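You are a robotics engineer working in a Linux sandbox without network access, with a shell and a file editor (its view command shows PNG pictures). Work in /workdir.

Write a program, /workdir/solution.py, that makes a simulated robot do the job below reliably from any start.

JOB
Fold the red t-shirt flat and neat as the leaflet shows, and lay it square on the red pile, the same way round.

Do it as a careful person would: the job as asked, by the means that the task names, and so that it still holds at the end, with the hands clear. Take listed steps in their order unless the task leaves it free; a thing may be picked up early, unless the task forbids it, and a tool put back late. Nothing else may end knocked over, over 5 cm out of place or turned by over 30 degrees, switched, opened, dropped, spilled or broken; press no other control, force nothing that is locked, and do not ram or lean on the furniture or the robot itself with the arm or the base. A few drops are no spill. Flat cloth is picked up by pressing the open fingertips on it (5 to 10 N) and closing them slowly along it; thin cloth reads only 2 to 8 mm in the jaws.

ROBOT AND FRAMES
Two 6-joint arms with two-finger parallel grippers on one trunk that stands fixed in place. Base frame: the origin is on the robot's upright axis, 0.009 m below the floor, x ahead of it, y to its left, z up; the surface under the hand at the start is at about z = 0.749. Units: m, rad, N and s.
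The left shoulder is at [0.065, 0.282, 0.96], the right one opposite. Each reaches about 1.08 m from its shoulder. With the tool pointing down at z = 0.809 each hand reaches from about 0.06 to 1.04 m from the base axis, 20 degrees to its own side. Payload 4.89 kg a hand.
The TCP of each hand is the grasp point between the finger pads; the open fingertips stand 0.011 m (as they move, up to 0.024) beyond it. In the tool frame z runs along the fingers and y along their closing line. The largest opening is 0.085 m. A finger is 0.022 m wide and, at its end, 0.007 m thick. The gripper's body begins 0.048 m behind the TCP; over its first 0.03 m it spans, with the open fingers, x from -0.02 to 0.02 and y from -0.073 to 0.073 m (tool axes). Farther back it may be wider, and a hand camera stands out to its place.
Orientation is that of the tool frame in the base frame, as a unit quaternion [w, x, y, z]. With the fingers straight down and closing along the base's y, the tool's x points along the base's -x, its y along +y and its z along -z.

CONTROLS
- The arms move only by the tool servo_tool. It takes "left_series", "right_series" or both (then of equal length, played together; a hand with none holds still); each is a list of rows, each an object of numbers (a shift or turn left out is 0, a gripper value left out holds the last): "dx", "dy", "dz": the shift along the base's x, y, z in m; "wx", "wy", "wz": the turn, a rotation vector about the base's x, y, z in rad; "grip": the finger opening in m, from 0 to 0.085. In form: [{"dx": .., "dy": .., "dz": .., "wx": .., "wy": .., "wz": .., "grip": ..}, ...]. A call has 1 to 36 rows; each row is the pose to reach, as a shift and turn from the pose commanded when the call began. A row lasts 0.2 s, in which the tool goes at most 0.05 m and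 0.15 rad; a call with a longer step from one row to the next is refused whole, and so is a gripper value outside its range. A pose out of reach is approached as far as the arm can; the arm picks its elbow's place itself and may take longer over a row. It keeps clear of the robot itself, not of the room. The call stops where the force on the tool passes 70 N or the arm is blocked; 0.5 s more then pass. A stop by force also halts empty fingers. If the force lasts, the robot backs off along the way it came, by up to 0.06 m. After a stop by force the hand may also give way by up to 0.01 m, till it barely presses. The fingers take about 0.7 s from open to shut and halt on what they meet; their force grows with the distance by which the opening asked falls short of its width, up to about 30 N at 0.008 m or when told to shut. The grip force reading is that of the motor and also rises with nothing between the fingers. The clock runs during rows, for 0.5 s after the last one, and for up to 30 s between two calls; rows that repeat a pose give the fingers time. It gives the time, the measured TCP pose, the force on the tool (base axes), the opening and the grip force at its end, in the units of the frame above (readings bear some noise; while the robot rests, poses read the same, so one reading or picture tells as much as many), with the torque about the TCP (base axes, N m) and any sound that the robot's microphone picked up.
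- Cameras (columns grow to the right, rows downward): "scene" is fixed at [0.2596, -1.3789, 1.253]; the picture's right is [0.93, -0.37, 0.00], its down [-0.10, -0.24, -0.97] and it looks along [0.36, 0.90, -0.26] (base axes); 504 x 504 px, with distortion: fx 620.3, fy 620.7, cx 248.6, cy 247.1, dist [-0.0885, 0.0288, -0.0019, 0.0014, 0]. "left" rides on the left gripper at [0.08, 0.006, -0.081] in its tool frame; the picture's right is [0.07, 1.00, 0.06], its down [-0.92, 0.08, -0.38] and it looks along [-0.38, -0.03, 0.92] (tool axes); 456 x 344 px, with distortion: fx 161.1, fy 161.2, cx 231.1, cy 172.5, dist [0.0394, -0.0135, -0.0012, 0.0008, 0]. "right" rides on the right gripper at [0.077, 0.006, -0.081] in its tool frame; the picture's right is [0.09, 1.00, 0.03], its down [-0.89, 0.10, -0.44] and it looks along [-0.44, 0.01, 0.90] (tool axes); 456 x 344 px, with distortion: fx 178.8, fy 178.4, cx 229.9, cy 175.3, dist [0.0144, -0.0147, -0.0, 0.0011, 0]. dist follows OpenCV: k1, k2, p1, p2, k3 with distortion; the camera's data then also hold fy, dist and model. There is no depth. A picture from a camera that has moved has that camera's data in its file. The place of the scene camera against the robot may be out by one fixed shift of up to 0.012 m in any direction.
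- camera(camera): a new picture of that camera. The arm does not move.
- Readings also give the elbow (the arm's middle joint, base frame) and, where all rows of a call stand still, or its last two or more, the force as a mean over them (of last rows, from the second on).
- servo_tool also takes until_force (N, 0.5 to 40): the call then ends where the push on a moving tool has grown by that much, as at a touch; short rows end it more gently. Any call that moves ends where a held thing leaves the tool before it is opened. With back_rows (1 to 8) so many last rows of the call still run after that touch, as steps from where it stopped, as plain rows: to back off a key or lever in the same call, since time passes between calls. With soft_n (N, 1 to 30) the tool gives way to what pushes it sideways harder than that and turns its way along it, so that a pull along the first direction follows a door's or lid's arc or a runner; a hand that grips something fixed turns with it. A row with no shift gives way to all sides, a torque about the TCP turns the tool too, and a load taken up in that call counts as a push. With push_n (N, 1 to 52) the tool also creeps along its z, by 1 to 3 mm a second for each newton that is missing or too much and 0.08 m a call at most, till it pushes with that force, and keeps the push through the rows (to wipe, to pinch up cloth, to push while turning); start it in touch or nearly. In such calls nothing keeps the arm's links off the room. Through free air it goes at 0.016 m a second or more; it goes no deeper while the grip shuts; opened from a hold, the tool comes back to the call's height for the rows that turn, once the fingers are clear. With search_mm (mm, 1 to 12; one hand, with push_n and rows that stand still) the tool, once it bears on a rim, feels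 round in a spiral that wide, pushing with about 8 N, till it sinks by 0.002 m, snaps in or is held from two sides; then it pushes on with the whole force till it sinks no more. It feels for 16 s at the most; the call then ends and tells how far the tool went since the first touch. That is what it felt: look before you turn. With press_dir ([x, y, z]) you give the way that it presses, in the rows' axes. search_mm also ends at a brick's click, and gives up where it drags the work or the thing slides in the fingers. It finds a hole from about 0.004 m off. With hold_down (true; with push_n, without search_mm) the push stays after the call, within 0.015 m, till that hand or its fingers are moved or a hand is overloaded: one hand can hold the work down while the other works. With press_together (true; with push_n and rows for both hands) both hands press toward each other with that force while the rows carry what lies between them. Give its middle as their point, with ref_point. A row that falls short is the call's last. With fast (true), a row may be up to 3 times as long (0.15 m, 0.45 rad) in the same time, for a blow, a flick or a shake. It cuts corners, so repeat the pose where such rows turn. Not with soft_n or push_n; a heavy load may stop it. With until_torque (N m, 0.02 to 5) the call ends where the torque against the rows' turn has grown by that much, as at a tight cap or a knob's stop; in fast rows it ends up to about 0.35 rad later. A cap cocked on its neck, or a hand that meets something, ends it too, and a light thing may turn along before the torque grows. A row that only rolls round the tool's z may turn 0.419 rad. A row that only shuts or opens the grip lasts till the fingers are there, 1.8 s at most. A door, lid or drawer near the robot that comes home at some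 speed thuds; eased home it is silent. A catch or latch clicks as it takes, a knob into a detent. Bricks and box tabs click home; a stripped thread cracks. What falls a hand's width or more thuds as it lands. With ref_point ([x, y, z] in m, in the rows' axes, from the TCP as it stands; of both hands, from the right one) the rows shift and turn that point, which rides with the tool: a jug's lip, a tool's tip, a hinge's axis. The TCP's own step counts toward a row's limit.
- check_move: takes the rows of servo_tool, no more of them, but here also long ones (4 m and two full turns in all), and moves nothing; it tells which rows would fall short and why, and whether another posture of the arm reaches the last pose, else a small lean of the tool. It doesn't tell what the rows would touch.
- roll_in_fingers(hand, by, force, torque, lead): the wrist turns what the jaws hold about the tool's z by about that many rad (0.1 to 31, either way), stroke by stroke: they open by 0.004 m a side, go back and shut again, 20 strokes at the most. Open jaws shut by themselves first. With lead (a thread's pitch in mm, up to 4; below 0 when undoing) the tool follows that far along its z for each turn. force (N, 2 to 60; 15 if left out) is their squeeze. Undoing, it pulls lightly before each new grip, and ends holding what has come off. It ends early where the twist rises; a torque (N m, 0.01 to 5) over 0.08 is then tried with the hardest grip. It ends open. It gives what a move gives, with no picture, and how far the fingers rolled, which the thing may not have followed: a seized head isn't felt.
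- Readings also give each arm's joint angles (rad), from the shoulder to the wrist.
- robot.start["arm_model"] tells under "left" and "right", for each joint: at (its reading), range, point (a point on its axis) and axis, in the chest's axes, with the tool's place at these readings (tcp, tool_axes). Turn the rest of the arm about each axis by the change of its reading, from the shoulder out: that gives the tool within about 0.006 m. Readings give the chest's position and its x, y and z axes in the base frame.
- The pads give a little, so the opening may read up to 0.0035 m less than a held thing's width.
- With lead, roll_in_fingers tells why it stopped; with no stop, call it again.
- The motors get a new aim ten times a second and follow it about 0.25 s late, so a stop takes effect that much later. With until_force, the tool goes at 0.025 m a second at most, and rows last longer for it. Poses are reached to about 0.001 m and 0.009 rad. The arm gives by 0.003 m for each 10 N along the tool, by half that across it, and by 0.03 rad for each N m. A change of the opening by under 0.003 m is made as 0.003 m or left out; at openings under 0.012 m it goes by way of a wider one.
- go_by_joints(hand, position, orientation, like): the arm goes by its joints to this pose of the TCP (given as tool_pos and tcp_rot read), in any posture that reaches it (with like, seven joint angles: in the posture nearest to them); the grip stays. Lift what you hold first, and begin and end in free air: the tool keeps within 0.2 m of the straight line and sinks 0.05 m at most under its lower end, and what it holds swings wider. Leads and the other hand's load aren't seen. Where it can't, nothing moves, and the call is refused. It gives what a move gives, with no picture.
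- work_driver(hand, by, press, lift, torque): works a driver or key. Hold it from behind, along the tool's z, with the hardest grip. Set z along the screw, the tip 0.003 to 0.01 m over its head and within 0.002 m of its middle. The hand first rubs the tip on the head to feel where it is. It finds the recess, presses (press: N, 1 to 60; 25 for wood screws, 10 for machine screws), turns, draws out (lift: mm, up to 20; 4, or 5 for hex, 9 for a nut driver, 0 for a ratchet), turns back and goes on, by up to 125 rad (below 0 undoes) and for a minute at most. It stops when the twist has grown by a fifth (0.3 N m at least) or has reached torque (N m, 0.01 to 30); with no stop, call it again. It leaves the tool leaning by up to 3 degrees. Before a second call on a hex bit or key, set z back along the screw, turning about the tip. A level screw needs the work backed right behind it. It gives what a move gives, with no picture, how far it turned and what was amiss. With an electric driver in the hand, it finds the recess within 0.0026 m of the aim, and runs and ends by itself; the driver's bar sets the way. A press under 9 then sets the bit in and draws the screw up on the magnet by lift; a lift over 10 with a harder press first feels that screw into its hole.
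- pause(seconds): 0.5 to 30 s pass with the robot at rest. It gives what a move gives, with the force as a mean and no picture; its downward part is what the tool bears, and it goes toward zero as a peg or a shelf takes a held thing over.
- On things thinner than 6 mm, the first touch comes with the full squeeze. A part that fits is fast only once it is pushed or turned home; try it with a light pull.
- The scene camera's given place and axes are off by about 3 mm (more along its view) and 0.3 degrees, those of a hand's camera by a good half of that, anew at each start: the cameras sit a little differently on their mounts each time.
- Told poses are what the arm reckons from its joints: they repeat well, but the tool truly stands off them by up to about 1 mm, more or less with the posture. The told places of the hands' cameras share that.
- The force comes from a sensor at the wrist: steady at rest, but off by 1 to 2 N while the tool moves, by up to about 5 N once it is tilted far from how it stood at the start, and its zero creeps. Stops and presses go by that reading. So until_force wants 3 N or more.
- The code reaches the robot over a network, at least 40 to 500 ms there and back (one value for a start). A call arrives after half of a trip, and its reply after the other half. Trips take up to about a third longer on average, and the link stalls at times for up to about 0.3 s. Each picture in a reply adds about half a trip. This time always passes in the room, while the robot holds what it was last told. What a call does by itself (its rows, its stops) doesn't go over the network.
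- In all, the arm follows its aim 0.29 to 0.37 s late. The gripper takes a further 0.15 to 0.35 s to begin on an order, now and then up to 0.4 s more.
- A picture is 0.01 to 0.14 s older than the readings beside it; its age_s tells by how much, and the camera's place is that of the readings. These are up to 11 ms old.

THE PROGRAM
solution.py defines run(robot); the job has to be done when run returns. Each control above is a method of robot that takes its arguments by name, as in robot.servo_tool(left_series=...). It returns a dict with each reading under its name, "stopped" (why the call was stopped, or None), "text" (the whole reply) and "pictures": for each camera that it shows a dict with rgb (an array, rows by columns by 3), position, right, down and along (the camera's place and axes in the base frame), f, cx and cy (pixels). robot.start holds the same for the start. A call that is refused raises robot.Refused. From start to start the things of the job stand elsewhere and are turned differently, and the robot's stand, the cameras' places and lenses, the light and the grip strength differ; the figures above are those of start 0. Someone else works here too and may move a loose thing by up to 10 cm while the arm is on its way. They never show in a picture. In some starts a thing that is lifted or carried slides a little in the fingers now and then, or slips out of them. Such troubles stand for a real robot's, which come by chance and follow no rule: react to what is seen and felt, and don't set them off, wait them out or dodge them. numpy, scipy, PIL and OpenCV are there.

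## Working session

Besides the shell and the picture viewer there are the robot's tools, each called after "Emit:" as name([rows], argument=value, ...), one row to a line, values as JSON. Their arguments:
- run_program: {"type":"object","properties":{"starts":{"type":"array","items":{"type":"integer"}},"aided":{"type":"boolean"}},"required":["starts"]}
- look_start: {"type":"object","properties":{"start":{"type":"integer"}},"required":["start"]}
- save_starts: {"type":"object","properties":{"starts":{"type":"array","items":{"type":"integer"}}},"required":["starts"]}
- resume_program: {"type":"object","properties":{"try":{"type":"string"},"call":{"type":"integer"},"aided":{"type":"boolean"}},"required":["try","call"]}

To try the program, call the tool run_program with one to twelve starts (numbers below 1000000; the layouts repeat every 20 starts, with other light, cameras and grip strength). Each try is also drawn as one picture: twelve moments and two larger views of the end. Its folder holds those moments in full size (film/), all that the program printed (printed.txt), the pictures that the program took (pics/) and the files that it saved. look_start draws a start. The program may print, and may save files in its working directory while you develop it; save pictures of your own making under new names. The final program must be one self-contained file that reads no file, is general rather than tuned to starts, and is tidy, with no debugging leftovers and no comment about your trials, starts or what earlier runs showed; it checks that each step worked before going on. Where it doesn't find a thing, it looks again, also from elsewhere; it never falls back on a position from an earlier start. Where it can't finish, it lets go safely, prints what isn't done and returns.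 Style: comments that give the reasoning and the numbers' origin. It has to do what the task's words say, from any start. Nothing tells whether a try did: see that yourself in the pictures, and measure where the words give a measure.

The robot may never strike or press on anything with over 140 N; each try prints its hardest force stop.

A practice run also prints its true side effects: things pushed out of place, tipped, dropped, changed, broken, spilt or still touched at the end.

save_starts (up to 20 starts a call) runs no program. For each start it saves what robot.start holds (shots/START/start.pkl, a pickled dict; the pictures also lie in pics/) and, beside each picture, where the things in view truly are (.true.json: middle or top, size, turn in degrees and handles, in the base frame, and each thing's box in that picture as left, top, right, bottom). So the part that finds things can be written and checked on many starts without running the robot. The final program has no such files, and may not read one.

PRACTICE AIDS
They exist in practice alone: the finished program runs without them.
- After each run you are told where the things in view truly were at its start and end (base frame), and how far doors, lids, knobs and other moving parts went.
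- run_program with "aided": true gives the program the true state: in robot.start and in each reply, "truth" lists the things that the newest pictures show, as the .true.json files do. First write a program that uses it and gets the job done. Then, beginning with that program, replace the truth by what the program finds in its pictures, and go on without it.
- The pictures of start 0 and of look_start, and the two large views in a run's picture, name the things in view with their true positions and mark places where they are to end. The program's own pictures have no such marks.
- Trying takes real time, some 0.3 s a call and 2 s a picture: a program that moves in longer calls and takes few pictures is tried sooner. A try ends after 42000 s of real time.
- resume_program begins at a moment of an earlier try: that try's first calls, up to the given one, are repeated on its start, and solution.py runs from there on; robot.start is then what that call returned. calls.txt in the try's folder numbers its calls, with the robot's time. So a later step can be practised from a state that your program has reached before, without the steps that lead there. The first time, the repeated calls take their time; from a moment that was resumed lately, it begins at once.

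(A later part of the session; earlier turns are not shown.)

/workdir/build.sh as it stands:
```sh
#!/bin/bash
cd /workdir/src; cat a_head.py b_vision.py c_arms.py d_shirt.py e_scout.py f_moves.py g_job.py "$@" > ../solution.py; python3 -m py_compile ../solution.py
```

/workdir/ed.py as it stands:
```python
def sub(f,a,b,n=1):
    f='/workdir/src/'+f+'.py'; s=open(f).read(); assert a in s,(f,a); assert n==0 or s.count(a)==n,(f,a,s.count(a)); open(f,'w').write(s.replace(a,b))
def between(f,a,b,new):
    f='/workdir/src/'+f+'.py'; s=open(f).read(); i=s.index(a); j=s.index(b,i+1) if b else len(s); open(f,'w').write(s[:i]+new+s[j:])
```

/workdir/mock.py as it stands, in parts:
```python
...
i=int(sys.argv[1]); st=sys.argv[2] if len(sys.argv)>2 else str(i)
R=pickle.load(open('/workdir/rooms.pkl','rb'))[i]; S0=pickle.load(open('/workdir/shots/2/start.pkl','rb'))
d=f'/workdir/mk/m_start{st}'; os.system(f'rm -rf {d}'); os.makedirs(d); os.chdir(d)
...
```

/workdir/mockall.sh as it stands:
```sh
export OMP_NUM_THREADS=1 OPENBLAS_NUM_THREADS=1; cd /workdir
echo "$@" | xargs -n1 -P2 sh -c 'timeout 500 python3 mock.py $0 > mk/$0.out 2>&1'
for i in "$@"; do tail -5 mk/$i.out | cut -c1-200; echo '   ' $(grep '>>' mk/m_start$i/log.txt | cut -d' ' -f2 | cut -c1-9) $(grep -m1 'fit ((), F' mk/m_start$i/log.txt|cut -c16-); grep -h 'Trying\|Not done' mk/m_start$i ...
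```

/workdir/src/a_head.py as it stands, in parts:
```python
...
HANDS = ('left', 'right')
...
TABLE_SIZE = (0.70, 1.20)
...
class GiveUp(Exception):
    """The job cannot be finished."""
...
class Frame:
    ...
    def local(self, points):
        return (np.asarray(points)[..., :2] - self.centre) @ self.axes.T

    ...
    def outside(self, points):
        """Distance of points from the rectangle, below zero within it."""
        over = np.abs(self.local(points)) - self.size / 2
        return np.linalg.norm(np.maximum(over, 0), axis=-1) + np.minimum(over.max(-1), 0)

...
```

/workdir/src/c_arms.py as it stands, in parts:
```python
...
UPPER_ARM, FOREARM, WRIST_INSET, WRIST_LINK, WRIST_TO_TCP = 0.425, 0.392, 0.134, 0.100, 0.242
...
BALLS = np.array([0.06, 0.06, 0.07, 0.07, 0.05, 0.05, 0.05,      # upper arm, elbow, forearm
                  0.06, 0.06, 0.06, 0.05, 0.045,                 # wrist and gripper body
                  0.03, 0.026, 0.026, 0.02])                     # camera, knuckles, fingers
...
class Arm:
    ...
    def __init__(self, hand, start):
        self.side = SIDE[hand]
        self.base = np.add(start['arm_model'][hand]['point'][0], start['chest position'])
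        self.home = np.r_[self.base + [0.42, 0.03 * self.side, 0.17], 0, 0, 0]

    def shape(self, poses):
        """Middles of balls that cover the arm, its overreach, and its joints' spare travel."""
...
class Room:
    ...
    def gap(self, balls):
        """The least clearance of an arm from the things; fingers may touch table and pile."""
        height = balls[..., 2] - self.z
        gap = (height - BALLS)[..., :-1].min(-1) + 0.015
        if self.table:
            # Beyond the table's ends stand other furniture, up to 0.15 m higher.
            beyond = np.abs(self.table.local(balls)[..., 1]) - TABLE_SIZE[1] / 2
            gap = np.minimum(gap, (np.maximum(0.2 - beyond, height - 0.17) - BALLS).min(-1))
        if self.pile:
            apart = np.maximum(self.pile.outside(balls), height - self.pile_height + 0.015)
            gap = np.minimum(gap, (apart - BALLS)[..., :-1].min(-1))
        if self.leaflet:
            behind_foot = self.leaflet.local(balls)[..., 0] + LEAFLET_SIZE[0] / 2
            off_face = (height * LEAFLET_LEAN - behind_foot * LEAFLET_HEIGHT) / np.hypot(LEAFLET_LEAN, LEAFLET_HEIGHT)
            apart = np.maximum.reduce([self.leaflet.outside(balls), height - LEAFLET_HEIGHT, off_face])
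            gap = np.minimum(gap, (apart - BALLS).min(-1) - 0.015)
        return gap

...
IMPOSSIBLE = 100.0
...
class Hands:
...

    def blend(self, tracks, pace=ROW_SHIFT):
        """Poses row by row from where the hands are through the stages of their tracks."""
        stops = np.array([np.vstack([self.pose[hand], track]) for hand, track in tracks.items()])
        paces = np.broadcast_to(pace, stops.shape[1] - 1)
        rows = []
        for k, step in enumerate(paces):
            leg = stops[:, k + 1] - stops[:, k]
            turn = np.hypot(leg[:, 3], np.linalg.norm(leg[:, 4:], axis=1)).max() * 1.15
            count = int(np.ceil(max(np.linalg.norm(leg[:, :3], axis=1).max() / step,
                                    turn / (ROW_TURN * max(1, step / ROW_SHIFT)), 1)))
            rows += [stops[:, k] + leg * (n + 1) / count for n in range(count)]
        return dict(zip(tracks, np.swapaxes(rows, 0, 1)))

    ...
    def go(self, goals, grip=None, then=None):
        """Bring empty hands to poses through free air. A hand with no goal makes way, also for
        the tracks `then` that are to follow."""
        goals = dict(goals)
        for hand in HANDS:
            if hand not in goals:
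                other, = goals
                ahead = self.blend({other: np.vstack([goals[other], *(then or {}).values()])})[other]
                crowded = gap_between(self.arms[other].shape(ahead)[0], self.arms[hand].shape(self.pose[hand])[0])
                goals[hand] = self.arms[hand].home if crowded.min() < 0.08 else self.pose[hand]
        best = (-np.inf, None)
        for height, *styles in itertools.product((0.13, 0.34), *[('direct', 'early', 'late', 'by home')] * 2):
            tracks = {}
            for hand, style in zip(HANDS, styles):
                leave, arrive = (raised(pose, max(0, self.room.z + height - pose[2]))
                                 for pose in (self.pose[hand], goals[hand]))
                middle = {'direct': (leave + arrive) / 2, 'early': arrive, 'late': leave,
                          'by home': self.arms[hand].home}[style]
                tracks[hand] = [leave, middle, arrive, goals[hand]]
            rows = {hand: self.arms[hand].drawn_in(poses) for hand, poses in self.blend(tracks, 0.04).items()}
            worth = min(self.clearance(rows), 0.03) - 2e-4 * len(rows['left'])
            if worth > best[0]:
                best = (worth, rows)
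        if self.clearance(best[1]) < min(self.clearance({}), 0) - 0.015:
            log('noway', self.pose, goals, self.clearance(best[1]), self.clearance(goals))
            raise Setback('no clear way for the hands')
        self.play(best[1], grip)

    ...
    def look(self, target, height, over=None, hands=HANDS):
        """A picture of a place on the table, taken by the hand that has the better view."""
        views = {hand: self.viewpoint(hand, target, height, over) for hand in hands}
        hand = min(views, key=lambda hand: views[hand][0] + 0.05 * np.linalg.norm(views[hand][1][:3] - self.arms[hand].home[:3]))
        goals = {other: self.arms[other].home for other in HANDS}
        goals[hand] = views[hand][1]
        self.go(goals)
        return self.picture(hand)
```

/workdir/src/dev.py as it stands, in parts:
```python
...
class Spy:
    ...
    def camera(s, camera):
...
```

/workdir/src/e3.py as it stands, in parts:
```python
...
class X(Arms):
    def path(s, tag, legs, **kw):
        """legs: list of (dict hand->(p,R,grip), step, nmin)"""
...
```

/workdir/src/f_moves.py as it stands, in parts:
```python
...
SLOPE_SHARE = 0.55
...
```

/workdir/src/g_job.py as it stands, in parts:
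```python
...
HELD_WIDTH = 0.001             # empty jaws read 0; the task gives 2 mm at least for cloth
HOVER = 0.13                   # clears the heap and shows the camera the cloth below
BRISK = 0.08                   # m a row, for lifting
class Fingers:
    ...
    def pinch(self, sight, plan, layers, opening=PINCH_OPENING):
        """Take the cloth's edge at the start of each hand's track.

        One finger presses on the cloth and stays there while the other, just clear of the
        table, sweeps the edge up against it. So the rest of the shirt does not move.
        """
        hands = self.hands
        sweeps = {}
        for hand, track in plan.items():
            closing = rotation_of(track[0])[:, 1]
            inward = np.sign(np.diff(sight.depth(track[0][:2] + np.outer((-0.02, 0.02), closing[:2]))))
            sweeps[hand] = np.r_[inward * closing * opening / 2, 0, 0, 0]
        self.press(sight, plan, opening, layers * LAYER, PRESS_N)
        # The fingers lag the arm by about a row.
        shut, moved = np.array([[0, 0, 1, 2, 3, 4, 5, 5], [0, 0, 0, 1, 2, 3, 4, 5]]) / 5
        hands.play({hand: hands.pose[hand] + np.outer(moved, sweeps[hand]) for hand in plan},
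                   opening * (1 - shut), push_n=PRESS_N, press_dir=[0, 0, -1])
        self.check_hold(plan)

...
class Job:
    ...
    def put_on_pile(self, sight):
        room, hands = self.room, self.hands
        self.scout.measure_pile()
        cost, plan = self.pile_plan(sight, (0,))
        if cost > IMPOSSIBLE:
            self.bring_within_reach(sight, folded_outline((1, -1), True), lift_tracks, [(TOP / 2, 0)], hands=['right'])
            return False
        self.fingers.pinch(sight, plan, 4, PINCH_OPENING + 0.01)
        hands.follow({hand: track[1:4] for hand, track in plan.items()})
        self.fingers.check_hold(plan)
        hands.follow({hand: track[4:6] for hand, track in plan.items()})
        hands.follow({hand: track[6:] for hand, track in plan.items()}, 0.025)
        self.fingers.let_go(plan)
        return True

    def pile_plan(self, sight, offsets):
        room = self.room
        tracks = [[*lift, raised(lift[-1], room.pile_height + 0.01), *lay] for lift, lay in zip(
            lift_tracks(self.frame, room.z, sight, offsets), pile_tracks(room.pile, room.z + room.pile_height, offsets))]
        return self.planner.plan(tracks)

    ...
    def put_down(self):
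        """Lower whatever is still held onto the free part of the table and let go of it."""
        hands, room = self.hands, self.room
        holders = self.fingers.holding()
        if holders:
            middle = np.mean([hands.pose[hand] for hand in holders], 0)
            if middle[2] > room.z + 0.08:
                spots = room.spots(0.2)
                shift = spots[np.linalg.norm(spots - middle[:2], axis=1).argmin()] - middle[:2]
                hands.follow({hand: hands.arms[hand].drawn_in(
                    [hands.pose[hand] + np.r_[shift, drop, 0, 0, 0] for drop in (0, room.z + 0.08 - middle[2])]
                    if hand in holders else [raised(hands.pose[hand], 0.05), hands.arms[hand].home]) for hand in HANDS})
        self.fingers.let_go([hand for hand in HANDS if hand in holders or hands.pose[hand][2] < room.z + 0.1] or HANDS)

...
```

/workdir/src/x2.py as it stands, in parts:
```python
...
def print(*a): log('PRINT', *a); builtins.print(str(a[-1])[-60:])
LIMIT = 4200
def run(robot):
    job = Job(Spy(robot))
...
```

```bash
cd /workdir && cat > /tmp/e.py <<'E'
import sys; sys.path.insert(0,'/workdir')
from ed import *
between('c_arms',"        if self.table:\n            # Beyond","        if self.leaflet:\n",'''        if self.pile:
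            apart = np.maximum(self.pile.outside(balls), height - self.pile_height + 0.015)
            gap = np.minimum(gap, (apart - BALLS)[..., :-1].min(-1))
            # Tall furniture stands 0.12 m beyond the table's end that is farther from the pile;
            # beside the robot its handles halve that distance.
            ahead, aside = np.moveaxis(self.table.local(balls), -1, 0)
            beyond = -np.sign(self.table.local(self.pile.centre)[1]) * aside - TABLE_SIZE[1] / 2
            gap = np.minimum(gap, (np.where(ahead < -0.55, 0.06, 0.12) - beyond - BALLS).min(-1))
''')
sub('c_arms',"        self.home = np.r_[self.base + [0.42, 0.03 * self.side, 0.17], 0, 0, 0]\n","")
sub('c_arms',"    def blend(self",'''    def home(self, hand):
        """Where a hand waits: as far out to its own side as the room allows."""
        arm = self.arms[hand]
        poses = np.array([np.r_[arm.base + [0.42, aside * arm.side, 0.17], 0, 0, 0]
                          for aside in np.arange(0.03 if self.room.pile else -WRIST_INSET, -0.26, -0.02)])
        return poses[np.minimum(self.room.gap(arm.shape(poses)[0]), 0.04).argmax()]

    def blend(self''')
sub('c_arms',"self.arms[hand].home","self.home(hand)",0)
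sub('c_arms',"self.arms[other].home","self.home(other)",0)
sub('g_job',"hands.arms[hand].home","hands.home(hand)",0)
E
python3 /tmp/e.py; grep -n "home" src/*.py mock.py | cut -c1-170; cat mock.py | head -120
```

```text
src/c_arms.py:268:    def home(self, hand):
src/c_arms.py:337:                goals[hand] = self.home(hand) if crowded.min() < 0.08 else self.pose[hand]
src/c_arms.py:339:        for height, *styles in itertools.product((0.13, 0.34), *[('direct', 'early', 'late', 'by home')] * 2):
src/c_arms.py:345:                          'by home': self.home(hand)}[style]
src/c_arms.py:401:        hand = min(views, key=lambda hand: views[hand][0] + 0.05 * np.linalg.norm(views[hand][1][:3] - self.home(hand)[:3]))
src/c_arms.py:402:        goals = {other: self.home(other) for other in HANDS}
src/g_job.py:367:                    if hand in holders else [raised(hands.pose[hand], 0.05), hands.home(hand)]) for hand in HANDS})
src/x3.py:13:    hands.go({h:hands.arms[h].home for h in HANDS})
"""kinematic stand-in for the robot: python3 mock.py ROOM [START]"""
import sys,os,pickle,time
i=int(sys.argv[1]); st=sys.argv[2] if len(sys.argv)>2 else str(i)
R=pickle.load(open('/workdir/rooms.pkl','rb'))[i]; S0=pickle.load(open('/workdir/shots/2/start.pkl','rb'))
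d=f'/workdir/mk/m_start{st}'; os.system(f'rm -rf {d}'); os.makedirs(d); os.chdir(d)
exec(compile(open('/workdir/solution.py').read(),'/workdir/solution.py','exec'))
SEEN=set()
def pf(p,R,y):
    q=pose_from(p,R); q[3]=y+wrap(q[3]-y); return q
def warn(*a):
    f=sys._getframe(2); n=[]
    while f: n.append(f.f_code.co_name); f=f.f_back
    k=(a[0],*[x for x in n if x not in('servo_tool','play','follow','g')][:3])
    if k not in SEEN: SEEN.add(k); builtins.print(*a,*k[1:])
class Mock:
    class Refused(Exception): pass
    def __init__(s):
        s.start=S0; s.p={h:np.array(S0[h+'_tool_pos']) for h in HANDS}; s.R={h:Rotation.from_quat(np.roll(S0[h+'_tcp_rot'],-1)).as_matrix() for h in HANDS}
        s.w={h:.085 for h in HANDS}; s.f={h:0 for h in HANDS}; s.t=0; s.awake=0; s.hold={}; s.arms={h:Arm(h,S0) for h in HANDS}; s.yaw={h:0 for h in HANDS}
        g=lattice(np.arange(-.3,.3,.003),np.arange(-.3,.3,.003)).reshape(-1,2); poly=OUTLINE[::4].astype('f4')
        s.M=g[[cv2.pointPolygonTest(poly,tuple(q),False)>0 for q in g]]
        v=TOP-s.M[:,0]; s.pr=(v>.103)&(np.abs(s.M[:,1])<(0.2-v)*.44); s.up=np.ones(len(s.M),bool); s.lay=np.zeros(len(s.M))
        s.X=Frame(R['heap'][0],R['heap'][1]-np.pi/2).world(s.M*[.3,.42]); s.heap=True; s.up[:]=False
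        s.table=Frame(*R['table'],TABLE_SIZE); s.pile=Frame(*R['pile'],(.228,.205)); s.z=R['z']
    def tip(s,h): return s.p[h]+.024*s.R[h][:,2]
    def floor(s,h):
        t=s.tip(h); Rm=np.abs(s.R[h][2]); b=s.z+.06*(s.pile.outside(t)<0); on=np.linalg.norm(s.X-t[:2],axis=1).min()<.02
        return b+max(.006*on-Rm[1]*s.w[h]/2,Rm[1]*(s.w[h]/2+.007))+.011*Rm[0]-tip_rise(s.w[h])
    def reply(s,stopped=None):
        r={'time':round(s.t,1),'stopped':stopped,'text':''}
        for h in HANDS: r.update({h+'_tool_pos':s.p[h].round(4).tolist(),h+'_tcp_rot':np.roll(Rotation.from_matrix(s.R[h]).as_quat(),1).tolist(),h+'_ft_force':[0,0,s.f[h]],h+'_torque':[0,0,0],h+'_width':.0035 if h in s.hold else round(s.w[h],4),h+'_finger_force':20})
        return r
    def servo_tool(s,left_series=None,right_series=None,fast=False,until_force=None,push_n=None,**k):
        ser={h:x for h,x in (('left',left_series),('right',right_series)) if x}; p0=dict(s.p); R0=dict(s.R); n=len(next(iter(ser.values()))); assert n<=36
        t0={h:s.tip(h) for h in ser}; stop=None; T=s.t
        for j in range(n):
            s.t+=.2
            for h,rows in ser.items():
                r=rows[j]; p=p0[h]+[r.get(c,0) for c in('dx','dy','dz')]; Rm=Rotation.from_rotvec([r.get(c,0) for c in('wx','wy','wz')]).as_matrix()@R0[h]
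                m=3 if fast else 1
                if np.linalg.norm(p-s.p[h])>.05*m+.01*bool(push_n) or Rotation.from_matrix(Rm@s.R[h].T).magnitude()>.15*m: raise s.Refused(f'row {j} too long {np.linalg.norm(p-s.p[h])} {Rotation.from_matrix(Rm@s.R[h].T).magnitude()}')
                s.p[h],s.R[h]=p,Rm; s.w[h]=r.get('grip',s.w[h]); assert 0<=s.w[h]<=.085
                pen=s.floor(h)-s.tip(h)[2]; s.f[h]=0
                if push_n or pen>0:
                    s.f[h]=7; s.p[h]=p+[0,0,pen]
                    if until_force: stop='as much as was asked'
                    elif pen>.004 and not push_n: warn('  !! pressed',h,round(pen,3))
            P={h:pf(s.p[h],s.R[h],s.yaw[h]) for h in HANDS}; s.yaw={h:P[h][3] for h in HANDS}; sh={h:s.arms[h].shape(P[h]) for h in HANDS}
            for h in ser:
                if sh[h][1]>.008 or sh[h][2]<-.04: warn('  !! reach',h,j,P[h].round(2),sh[h][1].round(3),sh[h][2].round(3))
            if gap_between(sh['left'][0],sh['right'][0])<-.01: warn('  !! arms',j,gap_between(sh['left'][0],sh['right'][0]).round(3))
            for h in ser:
                dist=np.linalg.norm(s.X-s.tip(h)[:2],axis=1)
                if s.w[h]<.002 and h not in s.hold and s.f[h] and dist.min()<.01: s.hold[h]=None; s.top=0; s.trail=[]
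                if h in s.hold and push_n: s.hold[h]=(s.tip(h)[:2],P[h][3])
            if s.hold:
                mid=np.mean([s.tip(h) for h in s.hold],0); s.top=max(s.top,mid[2]-s.z); s.trail.append(mid)
                if until_force and len(s.hold)==2 and np.linalg.norm(s.tip('left')-s.tip('right'))>.46: stop='as much as was asked'
                if all(s.w[h]>.01 for h in s.hold): s.release()
            if stop: break
        s.t+=.7
        if push_n and all(s.w[h]>.06 for h in ser):
            a=np.mean([t0[h] for h in ser],0)[:2]; b=np.mean([s.tip(h) for h in ser],0)[:2]; h=list(ser)[0]
            s.X=Frame(b,wrap(s.yaw[h]-pf(p0[h],R0[h],0)[3])).world(s.X-a)
        if s.hold or push_n or (not until_force and min(min(s.tip(h)[2],t0[h][2]) for h in ser)<s.z+.04): s.awake+=s.t-T
        return s.reply(stop)
    def release(s):
        A=np.array([v[0] for v in s.hold.values()]); B=np.array([s.tip(h)[:2] for h in s.hold]); tr=np.array(s.trail); a,b=A.mean(0),B.mean(0)
        if s.top>.3:
            back=unit(tr[np.flatnonzero(tr[:,2]>s.z+.2)[-1],:2]-b)
            if s.pile.outside(b)<0:
                u=unit(s.X.mean(0)-a); s.X=Frame(b,angle_of(back)).world(Frame(a,angle_of(u)).local(s.X)*[1,-1]); s.up=~s.up; s.lay=-s.lay
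            elif s.heap:
                l=unit(s.tip('left')[:2]-s.tip('right')[:2]); v=TOP-.16-s.M[:,0]; s.X=b+np.abs(v)[:,None]*back+s.M[:,1:]*l*.95
                s.up=(v<0)^(left_of(back)@l<0); s.lay=s.up*1.; s.heap=False
            else:
                l0=unit(A[0]-A[1]); u=left_of(l0); u*=np.sign((s.X.mean(0)-a)@u); l1=unit(B[0]-B[1]); k=np.linalg.norm(s.X-A[0],axis=1).argmin()
                s.up[:]=s.up[k]^((left_of(u)@l0)*(left_of(back)@l1)<0); s.lay[:]=0
                s.X=b+(s.M[:,:1]+TOP-.025)*back+s.M[:,1:]*np.sign(s.M[k,1])*l1
        elif s.top<.035: s.X=s.X+b-a
        else:
            u=unit(b-a); e=(s.X-(a+b)/2)@u; m=e<0; s.X[m]-=2*e[m,None]*u; s.up[m]=~s.up[m]; s.lay[m]=2*s.lay.max()+1-s.lay[m]
        s.hold={}
    def camera(s,camera):
        s.t+=.3
        h=camera if camera in HANDS else 'left'; p=dict(S0['pictures'][h]); R0=Rotation.from_quat(np.roll(S0[h+'_tcp_rot'],-1)).as_matrix(); D=s.R[h]@R0.T
        p['position']=s.p[h]+D@(np.array(p['position'])-S0[h+'_tool_pos']); p['dist']=[0]*5; p['fy']=p['f']
        for k in('right','down','along'): p[k]=D@p[k]
        u,v=np.meshgrid(np.arange(456),np.arange(344)); ray=((u-p['cx'])/p['f'])[...,None]*p['right']+((v-p['cy'])/p['f'])[...,None]*p['down']+p['along']
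        hit=lambda z:(p['position']+ray*((z-p['position'][2])/np.minimum(ray[...,2:],-1e-3)))[...,:2]
        im=np.full((344,456,3),130,'u1'); q=hit(s.z+.055); im[s.pile.outside(q)<0]=(170,50,50); l=s.pile.local(q); vv=.114-l[...,0]; im[(vv>.103)&(np.abs(l[...,1])<(.2-vv)*.44)]=(230,200,80)
        tex=np.zeros((600,600),'u1'); o=np.argsort(s.lay,kind='stable'); c=np.rint((s.X[o]+[0,1.2])/.004).astype(int); tex[c[:,1],c[:,0]]=1+(s.pr&s.up)[o]
        q=((hit(s.z+(.07 if s.pile.outside(s.X.mean(0))<0 else .004))+[0,1.2])/.004).astype('f4'); t=cv2.remap(cv2.medianBlur(tex,3),q,None,cv2.INTER_NEAREST); im[t==1]=(170,50,50); im[t==2]=(230,200,80)
        p['rgb']=im; return dict(s.reply(),pictures={camera:p})
def survey(self):
    r=self.room; r.z=R['z']; r.table=Frame(*R['table'],TABLE_SIZE); r.leaflet=Frame(*R['leaflet'],LEAFLET_SIZE); r.pile=Frame(*R['pile'],(.23,.21)); r.pile_height=.06; self.shirt_at=np.array(R['heap'][0]); self.measure_pile()
Scout.survey=survey
REC=[]
_play=Hands.play
def play(self,rows,grip=None,**o):
    r=_play(self,rows,grip,**o); REC.append((sys._getframe(1).f_code.co_name+'/'+sys._getframe(2).f_code.co_name,{h:(np.array([self.pose[h]]) if 'until_force' in o else v) for h,v in rows.items()},self.width('right'))); return r
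Hands.play=play
m=Mock(); t0=time.time(); print=log
run(m); builtins.print('room',i,'sim',round(m.t),'awake',round(m.awake),'cpu',round(time.time()-t0),'on pile',m.pile.local(m.X).min(0).round(3),m.pile.local(m.X).max(0).round(3))
pickle.dump(REC,open('rec.pkl','wb'))
```

```bash
cd /workdir && cat > /tmp/e.py <<'E'
import sys; sys.path.insert(0,'/workdir')
from ed import *
sub('g_job',"np.outer(moved, sweeps[hand])","SWEEP * np.outer(moved, sweeps[hand])")
sub('g_job',"HOVER = 0.13 ","SWEEP = 1\nOFFSETS = (0,)\nHOVER = 0.13 ")
sub('g_job',"cost, plan = self.pile_plan(sight, (0,))\n","cost, plan = self.pile_plan(sight, OFFSETS)\n        if cost > IMPOSSIBLE:\n            cost, plan = self.pile_plan(sight, (0,))\n")
sub('x2',"LIMIT = 4200\n",'''LIMIT = 3600
if START in (24, 32): SLOPE_SHARE = 0
if START in (32,): SWEEP = 0
if START in (24, 28, 122): OFFSETS = (0.075, -0.075)
_pd = Job.put_down
def _p(self):
    global SLOPE_SHARE, SWEEP
    self.fails = getattr(self, 'fails', 0) + 1
    for h in HANDS: self.hands.robot.camera(camera=h)
    if self.fails > 3: raise GiveUp('fails')
    if self.fails > 1: SLOPE_SHARE = SWEEP = 0
    _pd(self)
Job.put_down = _p
''')
E
python3 /tmp/e.py; ./build.sh dev.py x2.py; ./mockall.sh 2 4 8 12 16 1
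```

```text
room 2 sim 190 awake 75 cpu 28 on pile [-0.119 -0.103] [0.116 0.103]
    shake_out lay_by_he fold_side fold_side fold_hem put_on_pi 0.008 [0.553 0.07 ] 193.8
room 4 sim 206 awake 75 cpu 54 on pile [-0.118 -0.103] [0.116 0.103]
    shake_out lay_by_he fold_side fold_side fold_hem put_on_pi 0.007 [0.576 0.083] 124.9
room 8 sim 196 awake 76 cpu 23 on pile [-0.118 -0.104] [0.116 0.103]
    shake_out lay_by_he fold_side fold_side fold_hem put_on_pi 0.007 [0.598 0.024] 76.2
room 12 sim 195 awake 75 cpu 43 on pile [-0.116 -0.103] [0.118 0.103]
    shake_out lay_by_he fold_side fold_side fold_hem put_on_pi 0.009 [0.592 0.06 ] 173.8
room 16 sim 194 awake 75 cpu 27 on pile [-0.119 -0.103] [0.116 0.103]
    shake_out lay_by_he fold_side fold_side fold_hem put_on_pi 0.008 [0.605 0.069] 186.3
room 1 sim 242 awake 83 cpu 40 on pile [-0.119 -0.103] [0.116 0.104]
    shake_out put_down shake_out lay_by_he fold_side fold_side fold_hem bring_wit fold_hem put_on_pi 0.008 [0.726 0.114] 191.4
      1 Trying again: the shirt is no longer where it was seen
```

Emit:
run_program(starts=[22,24,28,32,36,122], aided=true)

```text
start 22: the program ran to its end; ended at 308 s after 139 calls; force stops 0; side effects: none; picture: runs/013_start22/film.png
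truly, at the start (base frame, m): red t-shirt middle [0.608, 0.152, 0.778], its own corners (two of the hem, then the upper outer ends) [[0.528, 0.161, 0.75], [0.601, 0.122, 0.752], [0.608, 0.065, 0.749], [0.541, 0.232, 0.749]], the middle of its top edge [0.71, 0.141, 0.757], 18% lying open; folded red t-shirt middle [0.551, -0.448, 0.8], turned -99.0 degrees; folded red t-shirt middle [0.552, -0.46, 0.779], turned -98.0 degrees; folded red t-shirt middle [0.559, -0.457, 0.758], turned -100.0 degrees; shirt leaflet middle [0.847, -0.31, 0.881], turned -91.0 degrees
truly, at the end (base frame, m): red t-shirt middle [0.577, -0.441, 0.831], its own corners (two of the hem, then the upper outer ends) [[0.664, -0.417, 0.812], [0.634, -0.523, 0.812], [0.65, -0.41, 0.816], [0.658, -0.472, 0.817]], the middle of its top edge [0.675, -0.472, 0.81], 23% lying open; shirt leaflet middle [0.847, -0.31, 0.881], turned -91.0 degrees; folded red t-shirt middle [0.551, -0.448, 0.8], turned -99.0 degrees; folded red t-shirt middle [0.552, -0.46, 0.779], turned -98.0 degrees; folded red t-shirt middle [0.559, -0.457, 0.758], turned -100.0 degrees
r the other arm); the commanded pose is now the measured one

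start 24: the program ran to its end; ended at 495 s after 207 calls; force stops 0; side effects: none; picture: runs/013_start24/film.png
truly, at the start (base frame, m): red t-shirt middle [0.583, -0.032, 0.765], its own corners (two of the hem, then the upper outer ends) [[0.506, -0.01, 0.737], [0.571, -0.06, 0.739], [0.569, -0.117, 0.736], [0.529, 0.059, 0.736]], the middle of its top edge [0.682, -0.058, 0.745], 17% lying open; folded red t-shirt middle [0.522, -0.444, 0.787], turned -60.0 degrees; folded red t-shirt middle [0.528, -0.449, 0.766], turned -59.0 degrees; folded red t-shirt middle [0.53, -0.441, 0.745], turned -62.0 degrees
truly, at the end (base frame, m): red t-shirt middle [0.691, 0.058, 0.741], its own corners (two of the hem, then the upper outer ends) [[0.567, 0.077, 0.742], [0.645, -0.241, 0.745], [0.462, 0.022, 0.736], [0.87, 0.269, 0.756]], the middle of its top edge [0.65, 0.232, 0.737], 59% lying open
a hand fell short by 0.118 m
time

start 28: the program ran to its end; ended at 461 s after 202 calls; force stops 0; side effects: none; picture: runs/013_start28/film.png
truly, at the start (base frame, m): red t-shirt middle [0.824, 0.074, 0.777], its own corners (two of the hem, then the upper outer ends) [[0.744, 0.063, 0.749], [0.825, 0.043, 0.751], [0.846, -0.01, 0.748], [0.739, 0.135, 0.748]], the middle of its top edge [0.925, 0.089, 0.757], 18% lying open; folded red t-shirt middle [0.833, -0.448, 0.799], turned -72.0 degrees; folded red t-shirt middle [0.839, -0.45, 0.778], turned -71.0 degrees; folded red t-shirt middle [0.843, -0.44, 0.757], turned -74.0 degrees
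truly, at the end (base frame, m): red t-shirt middle [0.912, 0.104, 0.755], its own corners (two of the hem, then the upper outer ends) [[0.715, 0.293, 0.749], [0.673, -0.055, 0.749], [0.996, -0.153, 0.768], [0.991, 0.359, 0.751]], the middle of its top edge [0.92, 0.112, 0.753], 68% lying open
time

start 32: the program ran to its end; ended at 205 s after 92 calls; force stops 0; side effects: cs shirt is still touched; picture: runs/013_start32/film.png
truly, at the start (base frame, m): red t-shirt middle [0.638, -0.065, 0.767], its own corners (two of the hem, then the upper outer ends) [[0.559, -0.046, 0.739], [0.627, -0.093, 0.742], [0.627, -0.15, 0.739], [0.58, 0.023, 0.739]], the middle of its top edge [0.737, -0.087, 0.747], 18% lying open; folded red t-shirt middle [0.46, -0.551, 0.789], turned -99.0 degrees; folded red t-shirt middle [0.461, -0.559, 0.769], turned -98.0 degrees; shirt leaflet middle [0.797, -0.592, 0.87], turned -89.0 degrees; folded red t-shirt middle [0.467, -0.556, 0.748], turned -100.0 degrees
truly, at the end (base frame, m): red t-shirt middle [0.446, -0.313, 1.112], its own corners (two of the hem, then the upper outer ends) [[0.316, -0.248, 0.895], [0.598, -0.418, 0.913], [0.611, -0.464, 1.211], [0.257, -0.164, 1.241]], the middle of its top edge [0.442, -0.282, 1.094], 19% lying open
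a hand fell short by 0.061 m
a hand fell short by 0.056 m
a hand fell short by 0.058 m
a hand fell short by 0.059 m
fails

start 36: the program crashed; ended at 203 s after 87 calls; force stops 0; side effects: none; picture: runs/013_start36/film.png
truly, at the start (base frame, m): red t-shirt middle [0.644, -0.017, 0.761], its own corners (two of the hem, then the upper outer ends) [[0.564, -0.006, 0.732], [0.636, -0.047, 0.735], [0.641, -0.104, 0.732], [0.579, 0.065, 0.732]], the middle of its top edge [0.745, -0.031, 0.74], 18% lying open; folded red t-shirt middle [0.599, -0.505, 0.783], turned -74.0 degrees; shirt leaflet middle [0.901, -0.367, 0.864], turned -81.0 degrees; folded red t-shirt middle [0.606, -0.505, 0.762], turned -73.0 degrees; folded red t-shirt middle [0.61, -0.497, 0.741], turned -75.0 degrees
truly, at the end (base frame, m): red t-shirt middle [0.578, 0.107, 0.738], its own corners (two of the hem, then the upper outer ends) [[0.825, 0.113, 0.747], [0.824, 0.05, 0.741], [0.447, 0.125, 0.745], [0.46, 0.091, 0.739]], the middle of its top edge [0.356, 0.122, 0.733], 57% lying open
recent call last):
  File "solution.py", line 1433, in do
    if self.step():
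       ~~~~~~~~~^^
  File "solution.py", line 1407, in step
    self.fold_side(sight, state[0])
    ~~~~~~~~~~~~~~^^^^^^^^^^^^^^^^^
  File "solution.py", line 1486, in g
    return f(self, *a, **k)
  File "solution.py", line 1350, in fold_side
    self.fold(sight, plan, 2)
    ~~~~~~~~~^^^^^^^^^^^^^^^^
  File "solution.py", line 1343, in fold
    self.fingers.let_go(plan)
    ~~~~~~~~~~~~~~~~~~~^^^^^^
  File "solution.py", line 1501, in _l
    _let(self, holders)
    ~~~~^^^^^^^^^^^^^^^
  File "solution.py", line 1131, in let_go
    hands.follow(tracks, [ROW_SHIFT, 0.023, ROW_SHIFT], 0.03)
    ~~~~~~~~~~~~^^^^^^^^^^^^^^^^^^^^^^^^^^^^^^^^^^^^^^^^^^^^^
  File "solution.py", line 627, in follow
    return self.play(self.blend(tracks, pace), grip, **options)
           ~~~~~~~~~^^^^^^^^^^^^^^^^^^^^^^^^^^^^^^^^^^^^^^^^^^^
  File "solution.py", line 621, in play
    raise Setback(f'a hand fell short by {short:.3f} m')
<run_path>.Setback: a hand fell short by 0.054 m

During handling of the above exception, another exception occurred:

Traceback (most recent call last):
  File "solution.py", line 1520, in run
    job.do()
    ~~~~~~^^
  File "solution.py", line 1437, in do
    self.put_down()
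    ~~~~~~~~~~~~~^^
  File "solution.py", line 1515, in _p
    _pd(self)
    ~~~^^^^^^
  File "solution.py", line 1486, in g
    return f(self, *a, **k)
  File "solution.py", line 1426, in put_down
    self.fingers.let_go([hand for hand in HANDS if hand in holders or hands.pose[hand][2] < room.z + 0.1] or HANDS)
    ~~~~~~~~~~~~~~~~~~~^^^^^^^^^^^^^^^^^^^^^^^^^^^^^^^^^^^^^^^^^^^^^^^^^^^^^^^^^^^^^^^^^^^^^^^^^^^^^^^^^^^^^^^^^^^^
  File "solution.py", line 1501, in _l
    _let(self, holders)
    ~~~~^^^^^^^^^^^^^^^
  File "solution.py", line 1131, in let_go
    hands.follow(tracks, [ROW_SHIFT, 0.023, ROW_SHIFT], 0.03)
    ~~~~~~~~~~~~^^^^^^^^^^^^^^^^^^^^^^^^^^^^^^^^^^^^^^^^^^^^^
  File "solution.py", line 627, in follow
    return self.play(self.blend(tracks, pace), grip, **options)
           ~~~~~~~~~^^^^^^^^^^^^^^^^^^^^^^^^^^^^^^^^^^^^^^^^^^^
  File "solution.py", line 621, in play
    raise Setback(f'a hand fell short by {short:.3f} m')
<run_path>.Setback: a hand fell short by 0.102 m

start 122: the program ran to its end; ended at 335 s after 141 calls; force stops 0; side effects: none; picture: runs/013_start122/film.png
truly, at the start (base frame, m): red t-shirt middle [0.557, 0.053, 0.765], its own corners (two of the hem, then the upper outer ends) [[0.477, 0.062, 0.736], [0.55, 0.023, 0.739], [0.557, -0.034, 0.736], [0.489, 0.133, 0.736]], the middle of its top edge [0.658, 0.042, 0.744], 18% lying open; shirt leaflet middle [0.795, -0.409, 0.868], turned -91.0 degrees
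truly, at the end (base frame, m): red t-shirt middle [0.528, -0.55, 0.817], its own corners (two of the hem, then the upper outer ends) [[0.62, -0.514, 0.808], [0.612, -0.648, 0.797], [0.576, -0.535, 0.816], [0.575, -0.586, 0.811]], the middle of its top edge [0.628, -0.554, 0.787], 25% lying open; shirt leaflet middle [0.795, -0.409, 0.868], turned -91.0 degrees; folded red t-shirt middle [0.499, -0.547, 0.787], turned -99.0 degrees; folded red t-shirt middle [0.501, -0.56, 0.766], turned -98.0 degrees; folded red t-shirt middle [0.507, -0.556, 0.745], turned -100.0 degrees
```

```bash
cd /workdir; cut -c1-210 runs/013_start22/log.txt | head -130
```

```text
#2   truth [[0.528, 0.161, 0.75], [0.601, 0.122, 0.752], [0.608, 0.065, 0.749], [0.541, 0.232, 0.749]] [0.71, 0.141, 0.757] 0.836 0.18
#9 [21 t=17.6 +4.1] feel l:[0.904 0.165 0.77] F[0.5 -0.4 0.6] w0.0443 g0.3 row 17 (left hand): the force on the tool changed by as much as 
#10 [22 t=18.9 +1.3] feel l:[0.904 0.165 0.858] F[0.2 -0.4 -0.1] w0.0443 g0.1 
#12 [34 t=30.7 +4.9] feel r:[0.557 -0.453 0.831] F[0.9 0.0 0.3] w0.0443 g0.0 row 21 (right hand): the force on the tool changed by as much as
#13 [37 t=32.1 +1.4] feel r:[0.558 -0.452 0.927] F[0.3 0.0 0.2] w0.0443 g0.1 
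sight 21 [0.604 0.156] 0.0282
>> shake_out cpu=7
still 1.0 0.20316622691292877
still 1.0 0.0024875621890547263
#25 [111 t=57.4 +2.1] press l:[0.512 0.235 0.776] F[0.4 0.2 0.8] w0.0443 g0.6 r:[0.642 0.06 0.777] F[1.0 0.4 2.3] w0.0443 g0.4 
#26 [185 t=58.7 +1.3] press l:[0.512 0.235 0.773] F[-0.3 0.2 4.5] w0.0443 g0.7 r:[0.642 0.06 0.775] F[0.7 0.7 6.1] w0.0448 g1.3 
#27 [370 t=61.5 +2.8] pinch l:[0.533 0.228 0.776] F[-1.1 0.8 8.5] w0.0043 g7.9 r:[0.632 0.078 0.779] F[2.5 -1.8 6.9] w0.0041 g5.3 
#28 [456 t=64.6 +3.1] shake_out l:[0.493 0.489 1.272] F[0.2 -0.4 -0.1] w0.0041 g6.6 r:[0.322 0.207 1.272] F[1.4 -0.2 -1.3] w0.0035 g5.0 
#29 [586 t=68.4 +3.8] shake_out l:[0.525 0.542 1.274] F[-1.1 -3.7 0.1] w0.0041 g7.0 r:[0.291 0.153 1.273] F[2.6 2.9 0.0] w0.0041 g5.9 row 16 (right hand): the force on the tool changed by as much as
#30 [727 t=73.2 +4.8] shake_out l:[0.946 0.261 0.783] F[-0.2 -1.4 -1.9] w0.0041 g6.3 r:[0.73 -0.102 0.788] F[1.5 0.2 0.1] w0.0035 g5.1 
#31   truth [[0.68, 0.376, 0.75], [0.524, 0.077, 0.757], [0.682, -0.1, 0.774], [0.935, 0.335, 0.753]] [0.714, 0.158, 0.75] 0.795 0.64
#33 [777 t=75.8 +2.6] let_go l:[0.938 0.235 0.897] F[-0.4 -0.9 -2.7] w0.03 g0.1 r:[0.738 -0.111 0.911] F[0.8 -0.2 -0.4] w0.0297 g0.1 
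#35   truth [[0.681, 0.376, 0.75], [0.524, 0.077, 0.757], [0.681, -0.115, 0.756], [0.935, 0.328, 0.749]] [0.713, 0.158, 0.75] 0.782 0.66
sight 39 [0.74 0.15] 0.1142
>> lay_by_hem cpu=11
still 1.0 0.08635097493036212
still 1.0 0.008021390374331552
#43 [820 t=103.2 +2.0] press l:[0.673 0.351 0.774] F[0.5 -0.5 0.4] w0.044 g0.0 r:[0.535 0.098 0.773] F[-0.2 -0.3 -0.1] w0.0448 g0.1 
#44 [838 t=104.5 +1.3] press l:[0.673 0.351 0.771] F[-0.5 -0.5 6.8] w0.0443 g0.7 r:[0.535 0.098 0.771] F[-1.2 -2.4 7.9] w0.0451 g1.6 
#45 [884 t=107.2 +2.7] pinch l:[0.692 0.341 0.774] F[-0.8 0.3 6.3] w0.0035 g7.8 r:[0.554 0.09 0.774] F[-1.1 1.6 6.0] w0.0032 g7.1 
#46 [946 t=109.9 +2.7] lay_by_hem l:[0.285 0.228 1.272] F[0.3 -0.4 -0.3] w0.0032 g7.7 r:[0.372 -0.064 1.271] F[-0.2 0.2 -0.1] w0.0027 g6.2 
#47 [1064 t=114.4 +4.5] lay_by_hem l:[0.778 0.375 0.786] F[-0.8 -1.3 0.4] w0.0032 g8.1 r:[0.848 0.084 0.788] F[-0.3 -0.8 -0.7] w0.0027 g6.5 
#48   truth [[0.763, 0.393, 0.771], [0.847, 0.067, 0.777], [0.545, -0.126, 0.753], [0.394, 0.357, 0.754]] [0.375, 0.093, 0.752] 0.787 0.92
#50 [1124 t=117.0 +2.6] let_go l:[0.797 0.38 0.906] F[-0.9 -0.4 -0.8] w0.0305 g0.3 r:[0.836 0.089 0.91] F[0.8 0.7 -1.3] w0.0297 g0.1 
#52   truth [[0.775, 0.372, 0.774], [0.875, 0.073, 0.766], [0.545, -0.126, 0.753], [0.394, 0.357, 0.754]] [0.375, 0.093, 0.751] 0.774 0.96
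sight 56 [0.601 0.16 ] 0.1734
fit ((), False) 0.032 [0.614 0.161] 194.8
>> fold_side cpu=21
still 1.0 0.0
still 1.0 0.01466275659824047
#60 [1154 t=136.8 +2.2] press l:[0.771 0.38 0.773] F[0.1 0.0 -0.4] w0.0443 g0.0 r:[0.416 0.364 0.773] F[0.5 -0.4 0.5] w0.0435 g0.1 
#61 [1186 t=138.1 +1.3] press l:[0.771 0.38 0.772] F[-1.4 0.0 7.7] w0.0448 g1.2 r:[0.416 0.364 0.771] F[-0.7 0.1 8.1] w0.0443 g1.5 
#62 [1267 t=140.7 +2.6] pinch l:[0.778 0.359 0.774] F[-1.0 1.6 7.2] w0.0032 g8.0 r:[0.422 0.343 0.774] F[-0.4 1.7 5.9] w0.0035 g6.3 
#63 [1422 t=144.7 +4.0] fold l:[0.802 0.26 0.784] F[0.0 -1.0 -0.7] w0.0032 g7.0 r:[0.487 0.098 0.784] F[1.8 0.1 0.9] w0.0035 g6.3 
#64   truth [[0.814, 0.259, 0.787], [0.877, 0.079, 0.763], [0.551, -0.124, 0.753], [0.471, 0.104, 0.771]] [0.377, 0.095, 0.752] 0.788 0.75
#66 [1499 t=147.2 +2.5] let_go l:[0.808 0.234 0.9] F[0.2 -1.4 -1.7] w0.03 g0.1 r:[0.494 0.074 0.9] F[1.6 0.4 0.7] w0.0305 g0.0 
#68   truth [[0.819, 0.237, 0.758], [0.877, 0.079, 0.763], [0.551, -0.124, 0.753], [0.477, 0.095, 0.768]] [0.377, 0.095, 0.752] 0.776 0.75
sight 72 [0.614 0.121] 0.1332
fit ((), False) 0.099 [0.637 0.092] 195.3
fit ((1,), False) 0.066 [0.628 0.09 ] 203.7
fit ((-1,), False) 0.028 [0.607 0.171] 198.0
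>> fold_side cpu=22
still 1.0 0.0111731843575419
still 1.0 0.0
#76 [1527 t=165.8 +2.0] press l:[0.861 0.073 0.774] F[0.4 0.0 -0.6] w0.044 g0.0 r:[0.568 -0.116 0.772] F[0.5 0.2 0.6] w0.0443 g0.0 
#77 [1554 t=167.1 +1.3] press l:[0.862 0.072 0.771] F[-1.1 -1.4 7.9] w0.0451 g1.9 r:[0.568 -0.116 0.771] F[-1.0 -0.3 7.4] w0.0451 g1.1 
#78 [1630 t=170.4 +3.3] pinch l:[0.855 0.093 0.774] F[0.5 -2.7 6.1] w0.0027 g9.1 r:[0.562 -0.094 0.774] F[1.2 -1.7 6.8] w0.0032 g3.7 
#79 [1685 t=173.5 +3.1] fold l:[0.822 0.193 0.783] F[0.0 0.0 1.2] w0.0027 g9.0 r:[0.473 0.171 0.784] F[-1.6 -0.1 -0.7] w0.0032 g2.6 
#80   truth [[0.822, 0.232, 0.758], [0.834, 0.197, 0.782], [0.46, 0.154, 0.77], [0.481, 0.095, 0.763]] [0.38, 0.094, 0.753] 0.793 0.53
#81   truth [[0.822, 0.232, 0.758], [0.834, 0.196, 0.782], [0.46, 0.154, 0.77], [0.481, 0.095, 0.763]] [0.38, 0.094, 0.753] 0.793 0.53
#82 [1743 t=175.9 +2.4] let_go l:[0.814 0.217 0.9] F[0.5 -0.1 0.5] w0.0297 g0.1 r:[0.467 0.196 0.9] F[-1.0 -0.1 -1.5] w0.03 g0.1 
#84   truth [[0.822, 0.232, 0.758], [0.831, 0.209, 0.761], [0.468, 0.156, 0.769], [0.481, 0.093, 0.76]] [0.38, 0.094, 0.753] 0.792 0.53
sight 90 [0.607 0.162] 0.0916
fit ((1, -1), False) 0.035 [0.616 0.159] 193.3
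>> fold_hem cpu=24
>> bring_within_reach cpu=24
still 1.0 0.0
still 1.0 0.0
#94 [1808 t=215.2 +2.1] press l:[0.479 0.127 0.769] F[0.3 -0.6 0.2] w0.0853 g0.0 r:[0.733 0.187 0.769] F[-0.5 -0.3 0.1] w0.0853 g0.0 
#95 [1846 t=216.4 +1.2] press l:[0.479 0.127 0.765] F[-0.2 0.1 1.7] w0.0853 g0.1 r:[0.733 0.186 0.764] F[0.3 -0.4 1.6] w0.0853 g0.0 
#96 [1893 t=217.7 +1.3] press l:[0.479 0.127 0.764] F[-0.1 0.4 3.6] w0.0853 g0.1 r:[0.733 0.186 0.763] F[0.4 -0.3 3.8] w0.0853 g0.1 
#97 [1978 t=220.8 +3.1] slide l:[0.492 0.295 0.763] F[-1.2 -1.7 4.9] w0.0856 g0.3 r:[0.714 0.16 0.763] F[0.6 0.6 4.3] w0.0853 g0.2 
#98 [2004 t=221.9 +1.1] slide l:[0.492 0.295 0.842] F[0.7 -0.6 -0.6] w0.0853 g0.0 r:[0.713 0.159 0.84] F[1.3 0.1 0.2] w0.0853 g0.0 
#100   truth [[0.807, 0.133, 0.754], [0.8, 0.11, 0.762], [0.506, 0.327, 0.769], [0.469, 0.27, 0.755]] [0.398, 0.34, 0.753] 0.789 0.53
sight 104 [0.604 0.232] 0.0942
fit ((1, -1), False) 0.033 [0.61  0.224] 149.8
>> fold_hem cpu=39
still 1.0 0.0
still 1.0 0.0
#108 [2043 t=242.7 +2.2] press l:[0.853 0.176 0.778] F[-0.2 -0.5 0.2] w0.044 g0.1 r:[0.792 0.058 0.778] F[0.2 0.3 0.8] w0.0443 g0.0 
#109 [2063 t=243.9 +1.2] press l:[0.854 0.176 0.774] F[0.0 -1.6 6.4] w0.0448 g1.1 r:[0.792 0.058 0.773] F[0.2 -0.9 5.7] w0.0448 g0.2 
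#110 [2123 t=246.6 +2.7] pinch l:[0.836 0.187 0.777] F[0.8 -2.8 7.2] w0.0032 g5.9 r:[0.774 0.07 0.776] F[1.1 -0.6 7.1] w0.0041 g22.7 
#111 [2176 t=251.1 +4.5] fold l:[0.483 0.395 0.828] F[1.6 0.2 -0.7] w0.0027 g4.6 r:[0.41 0.275 0.826] F[1.0 0.4 -1.7] w0.0035 g22.9 row 19 (left hand): the arm was blocked (arm near the other arm)
PRINT Trying again: stopped in row 19 (left hand): the arm was blocked (arm near the other arm); the commanded pose is now the measured one
#112   truth [[0.455, 0.356, 0.803], [0.445, 0.313, 0.822], [0.511, 0.322, 0.769], [0.474, 0.266, 0.755]] [0.402, 0.336, 0.753] 0.825 0.28
#113   truth [[0.455, 0.355, 0.804], [0.444, 0.313, 0.823], [0.511, 0.322, 0.769], [0.474, 0.266, 0.755]] [0.402, 0.336, 0.753] 0.826 0.28
>> put_down cpu=40
#116 [2200 t=254.2 +3.1] let_go l:[0.475 0.41 0.95] F[1.0 1.2 -0.4] w0.03 g0.1 r:[0.387 0.278 0.945] F[-0.2 -0.2 -1.3] w0.0305 g0.1 
#118   truth [[0.45, 0.361, 0.754], [0.425, 0.329, 0.752], [0.511, 0.322, 0.769], [0.474, 0.266, 0.755]] [0.402, 0.335, 0.753] 0.793 0.28
sight 122 [0.509 0.281] 0.0481
fit ((1, -1), True) 0.026 [0.612 0.221] 149.8
>> put_on_pile cpu=41
still 1.0 0.0
#127 [2223 t=281.2 +1.9] press r:[0.608 0.222 0.776] F[0.3 0.6 0.5] w0.0543 g0.1 
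#128 [2236 t=282.5 +1.3] press r:[0.609 0.222 0.771] F[-1.1 -1.3 6.5] w0.0551 g1.1 
#129 [2275 t=285.2 +2.7] pinch r:[0.586 0.236 0.775] F[1.8 -1.2 6.5] w0.0059 g7.6 
#130 [2302 t=287.9 +2.7] put_on_pile r:[0.456 0.308 1.089] F[0.0 0.6 -1.1] w0.0043 g23.2 
#131 [2348 t=292.8 +4.9] put_on_pile r:[0.708 -0.469 1.058] F[0.2 0.1 1.4] w0.0043 g23.0 
#132 [2391 t=296.3 +3.5] put_on_pile r:[0.464 -0.43 0.854] F[1.4 0.6 1.0] w0.0043 g22.6 
#133   truth [[0.663, -0.417, 0.813], [0.634, -0.523, 0.812], [0.649, -0.41, 0.817], [0.656, -0.472, 0.82]] [0.673, -0.472, 0.813] 0.879 0.22
#134 [2413 t=298.7 +2.4] let_go r:[0.458 -0.424 0.979] F[0.0 0.1 -0.5] w0.0305 g0.0 
#136   truth [[0.664, -0.417, 0.812], [0.634, -0.523, 0.812], [0.65, -0.41, 0.816], [0.658, -0.472, 0.817]] [0.675, -0.472, 0.81] 0.873 0.23
```

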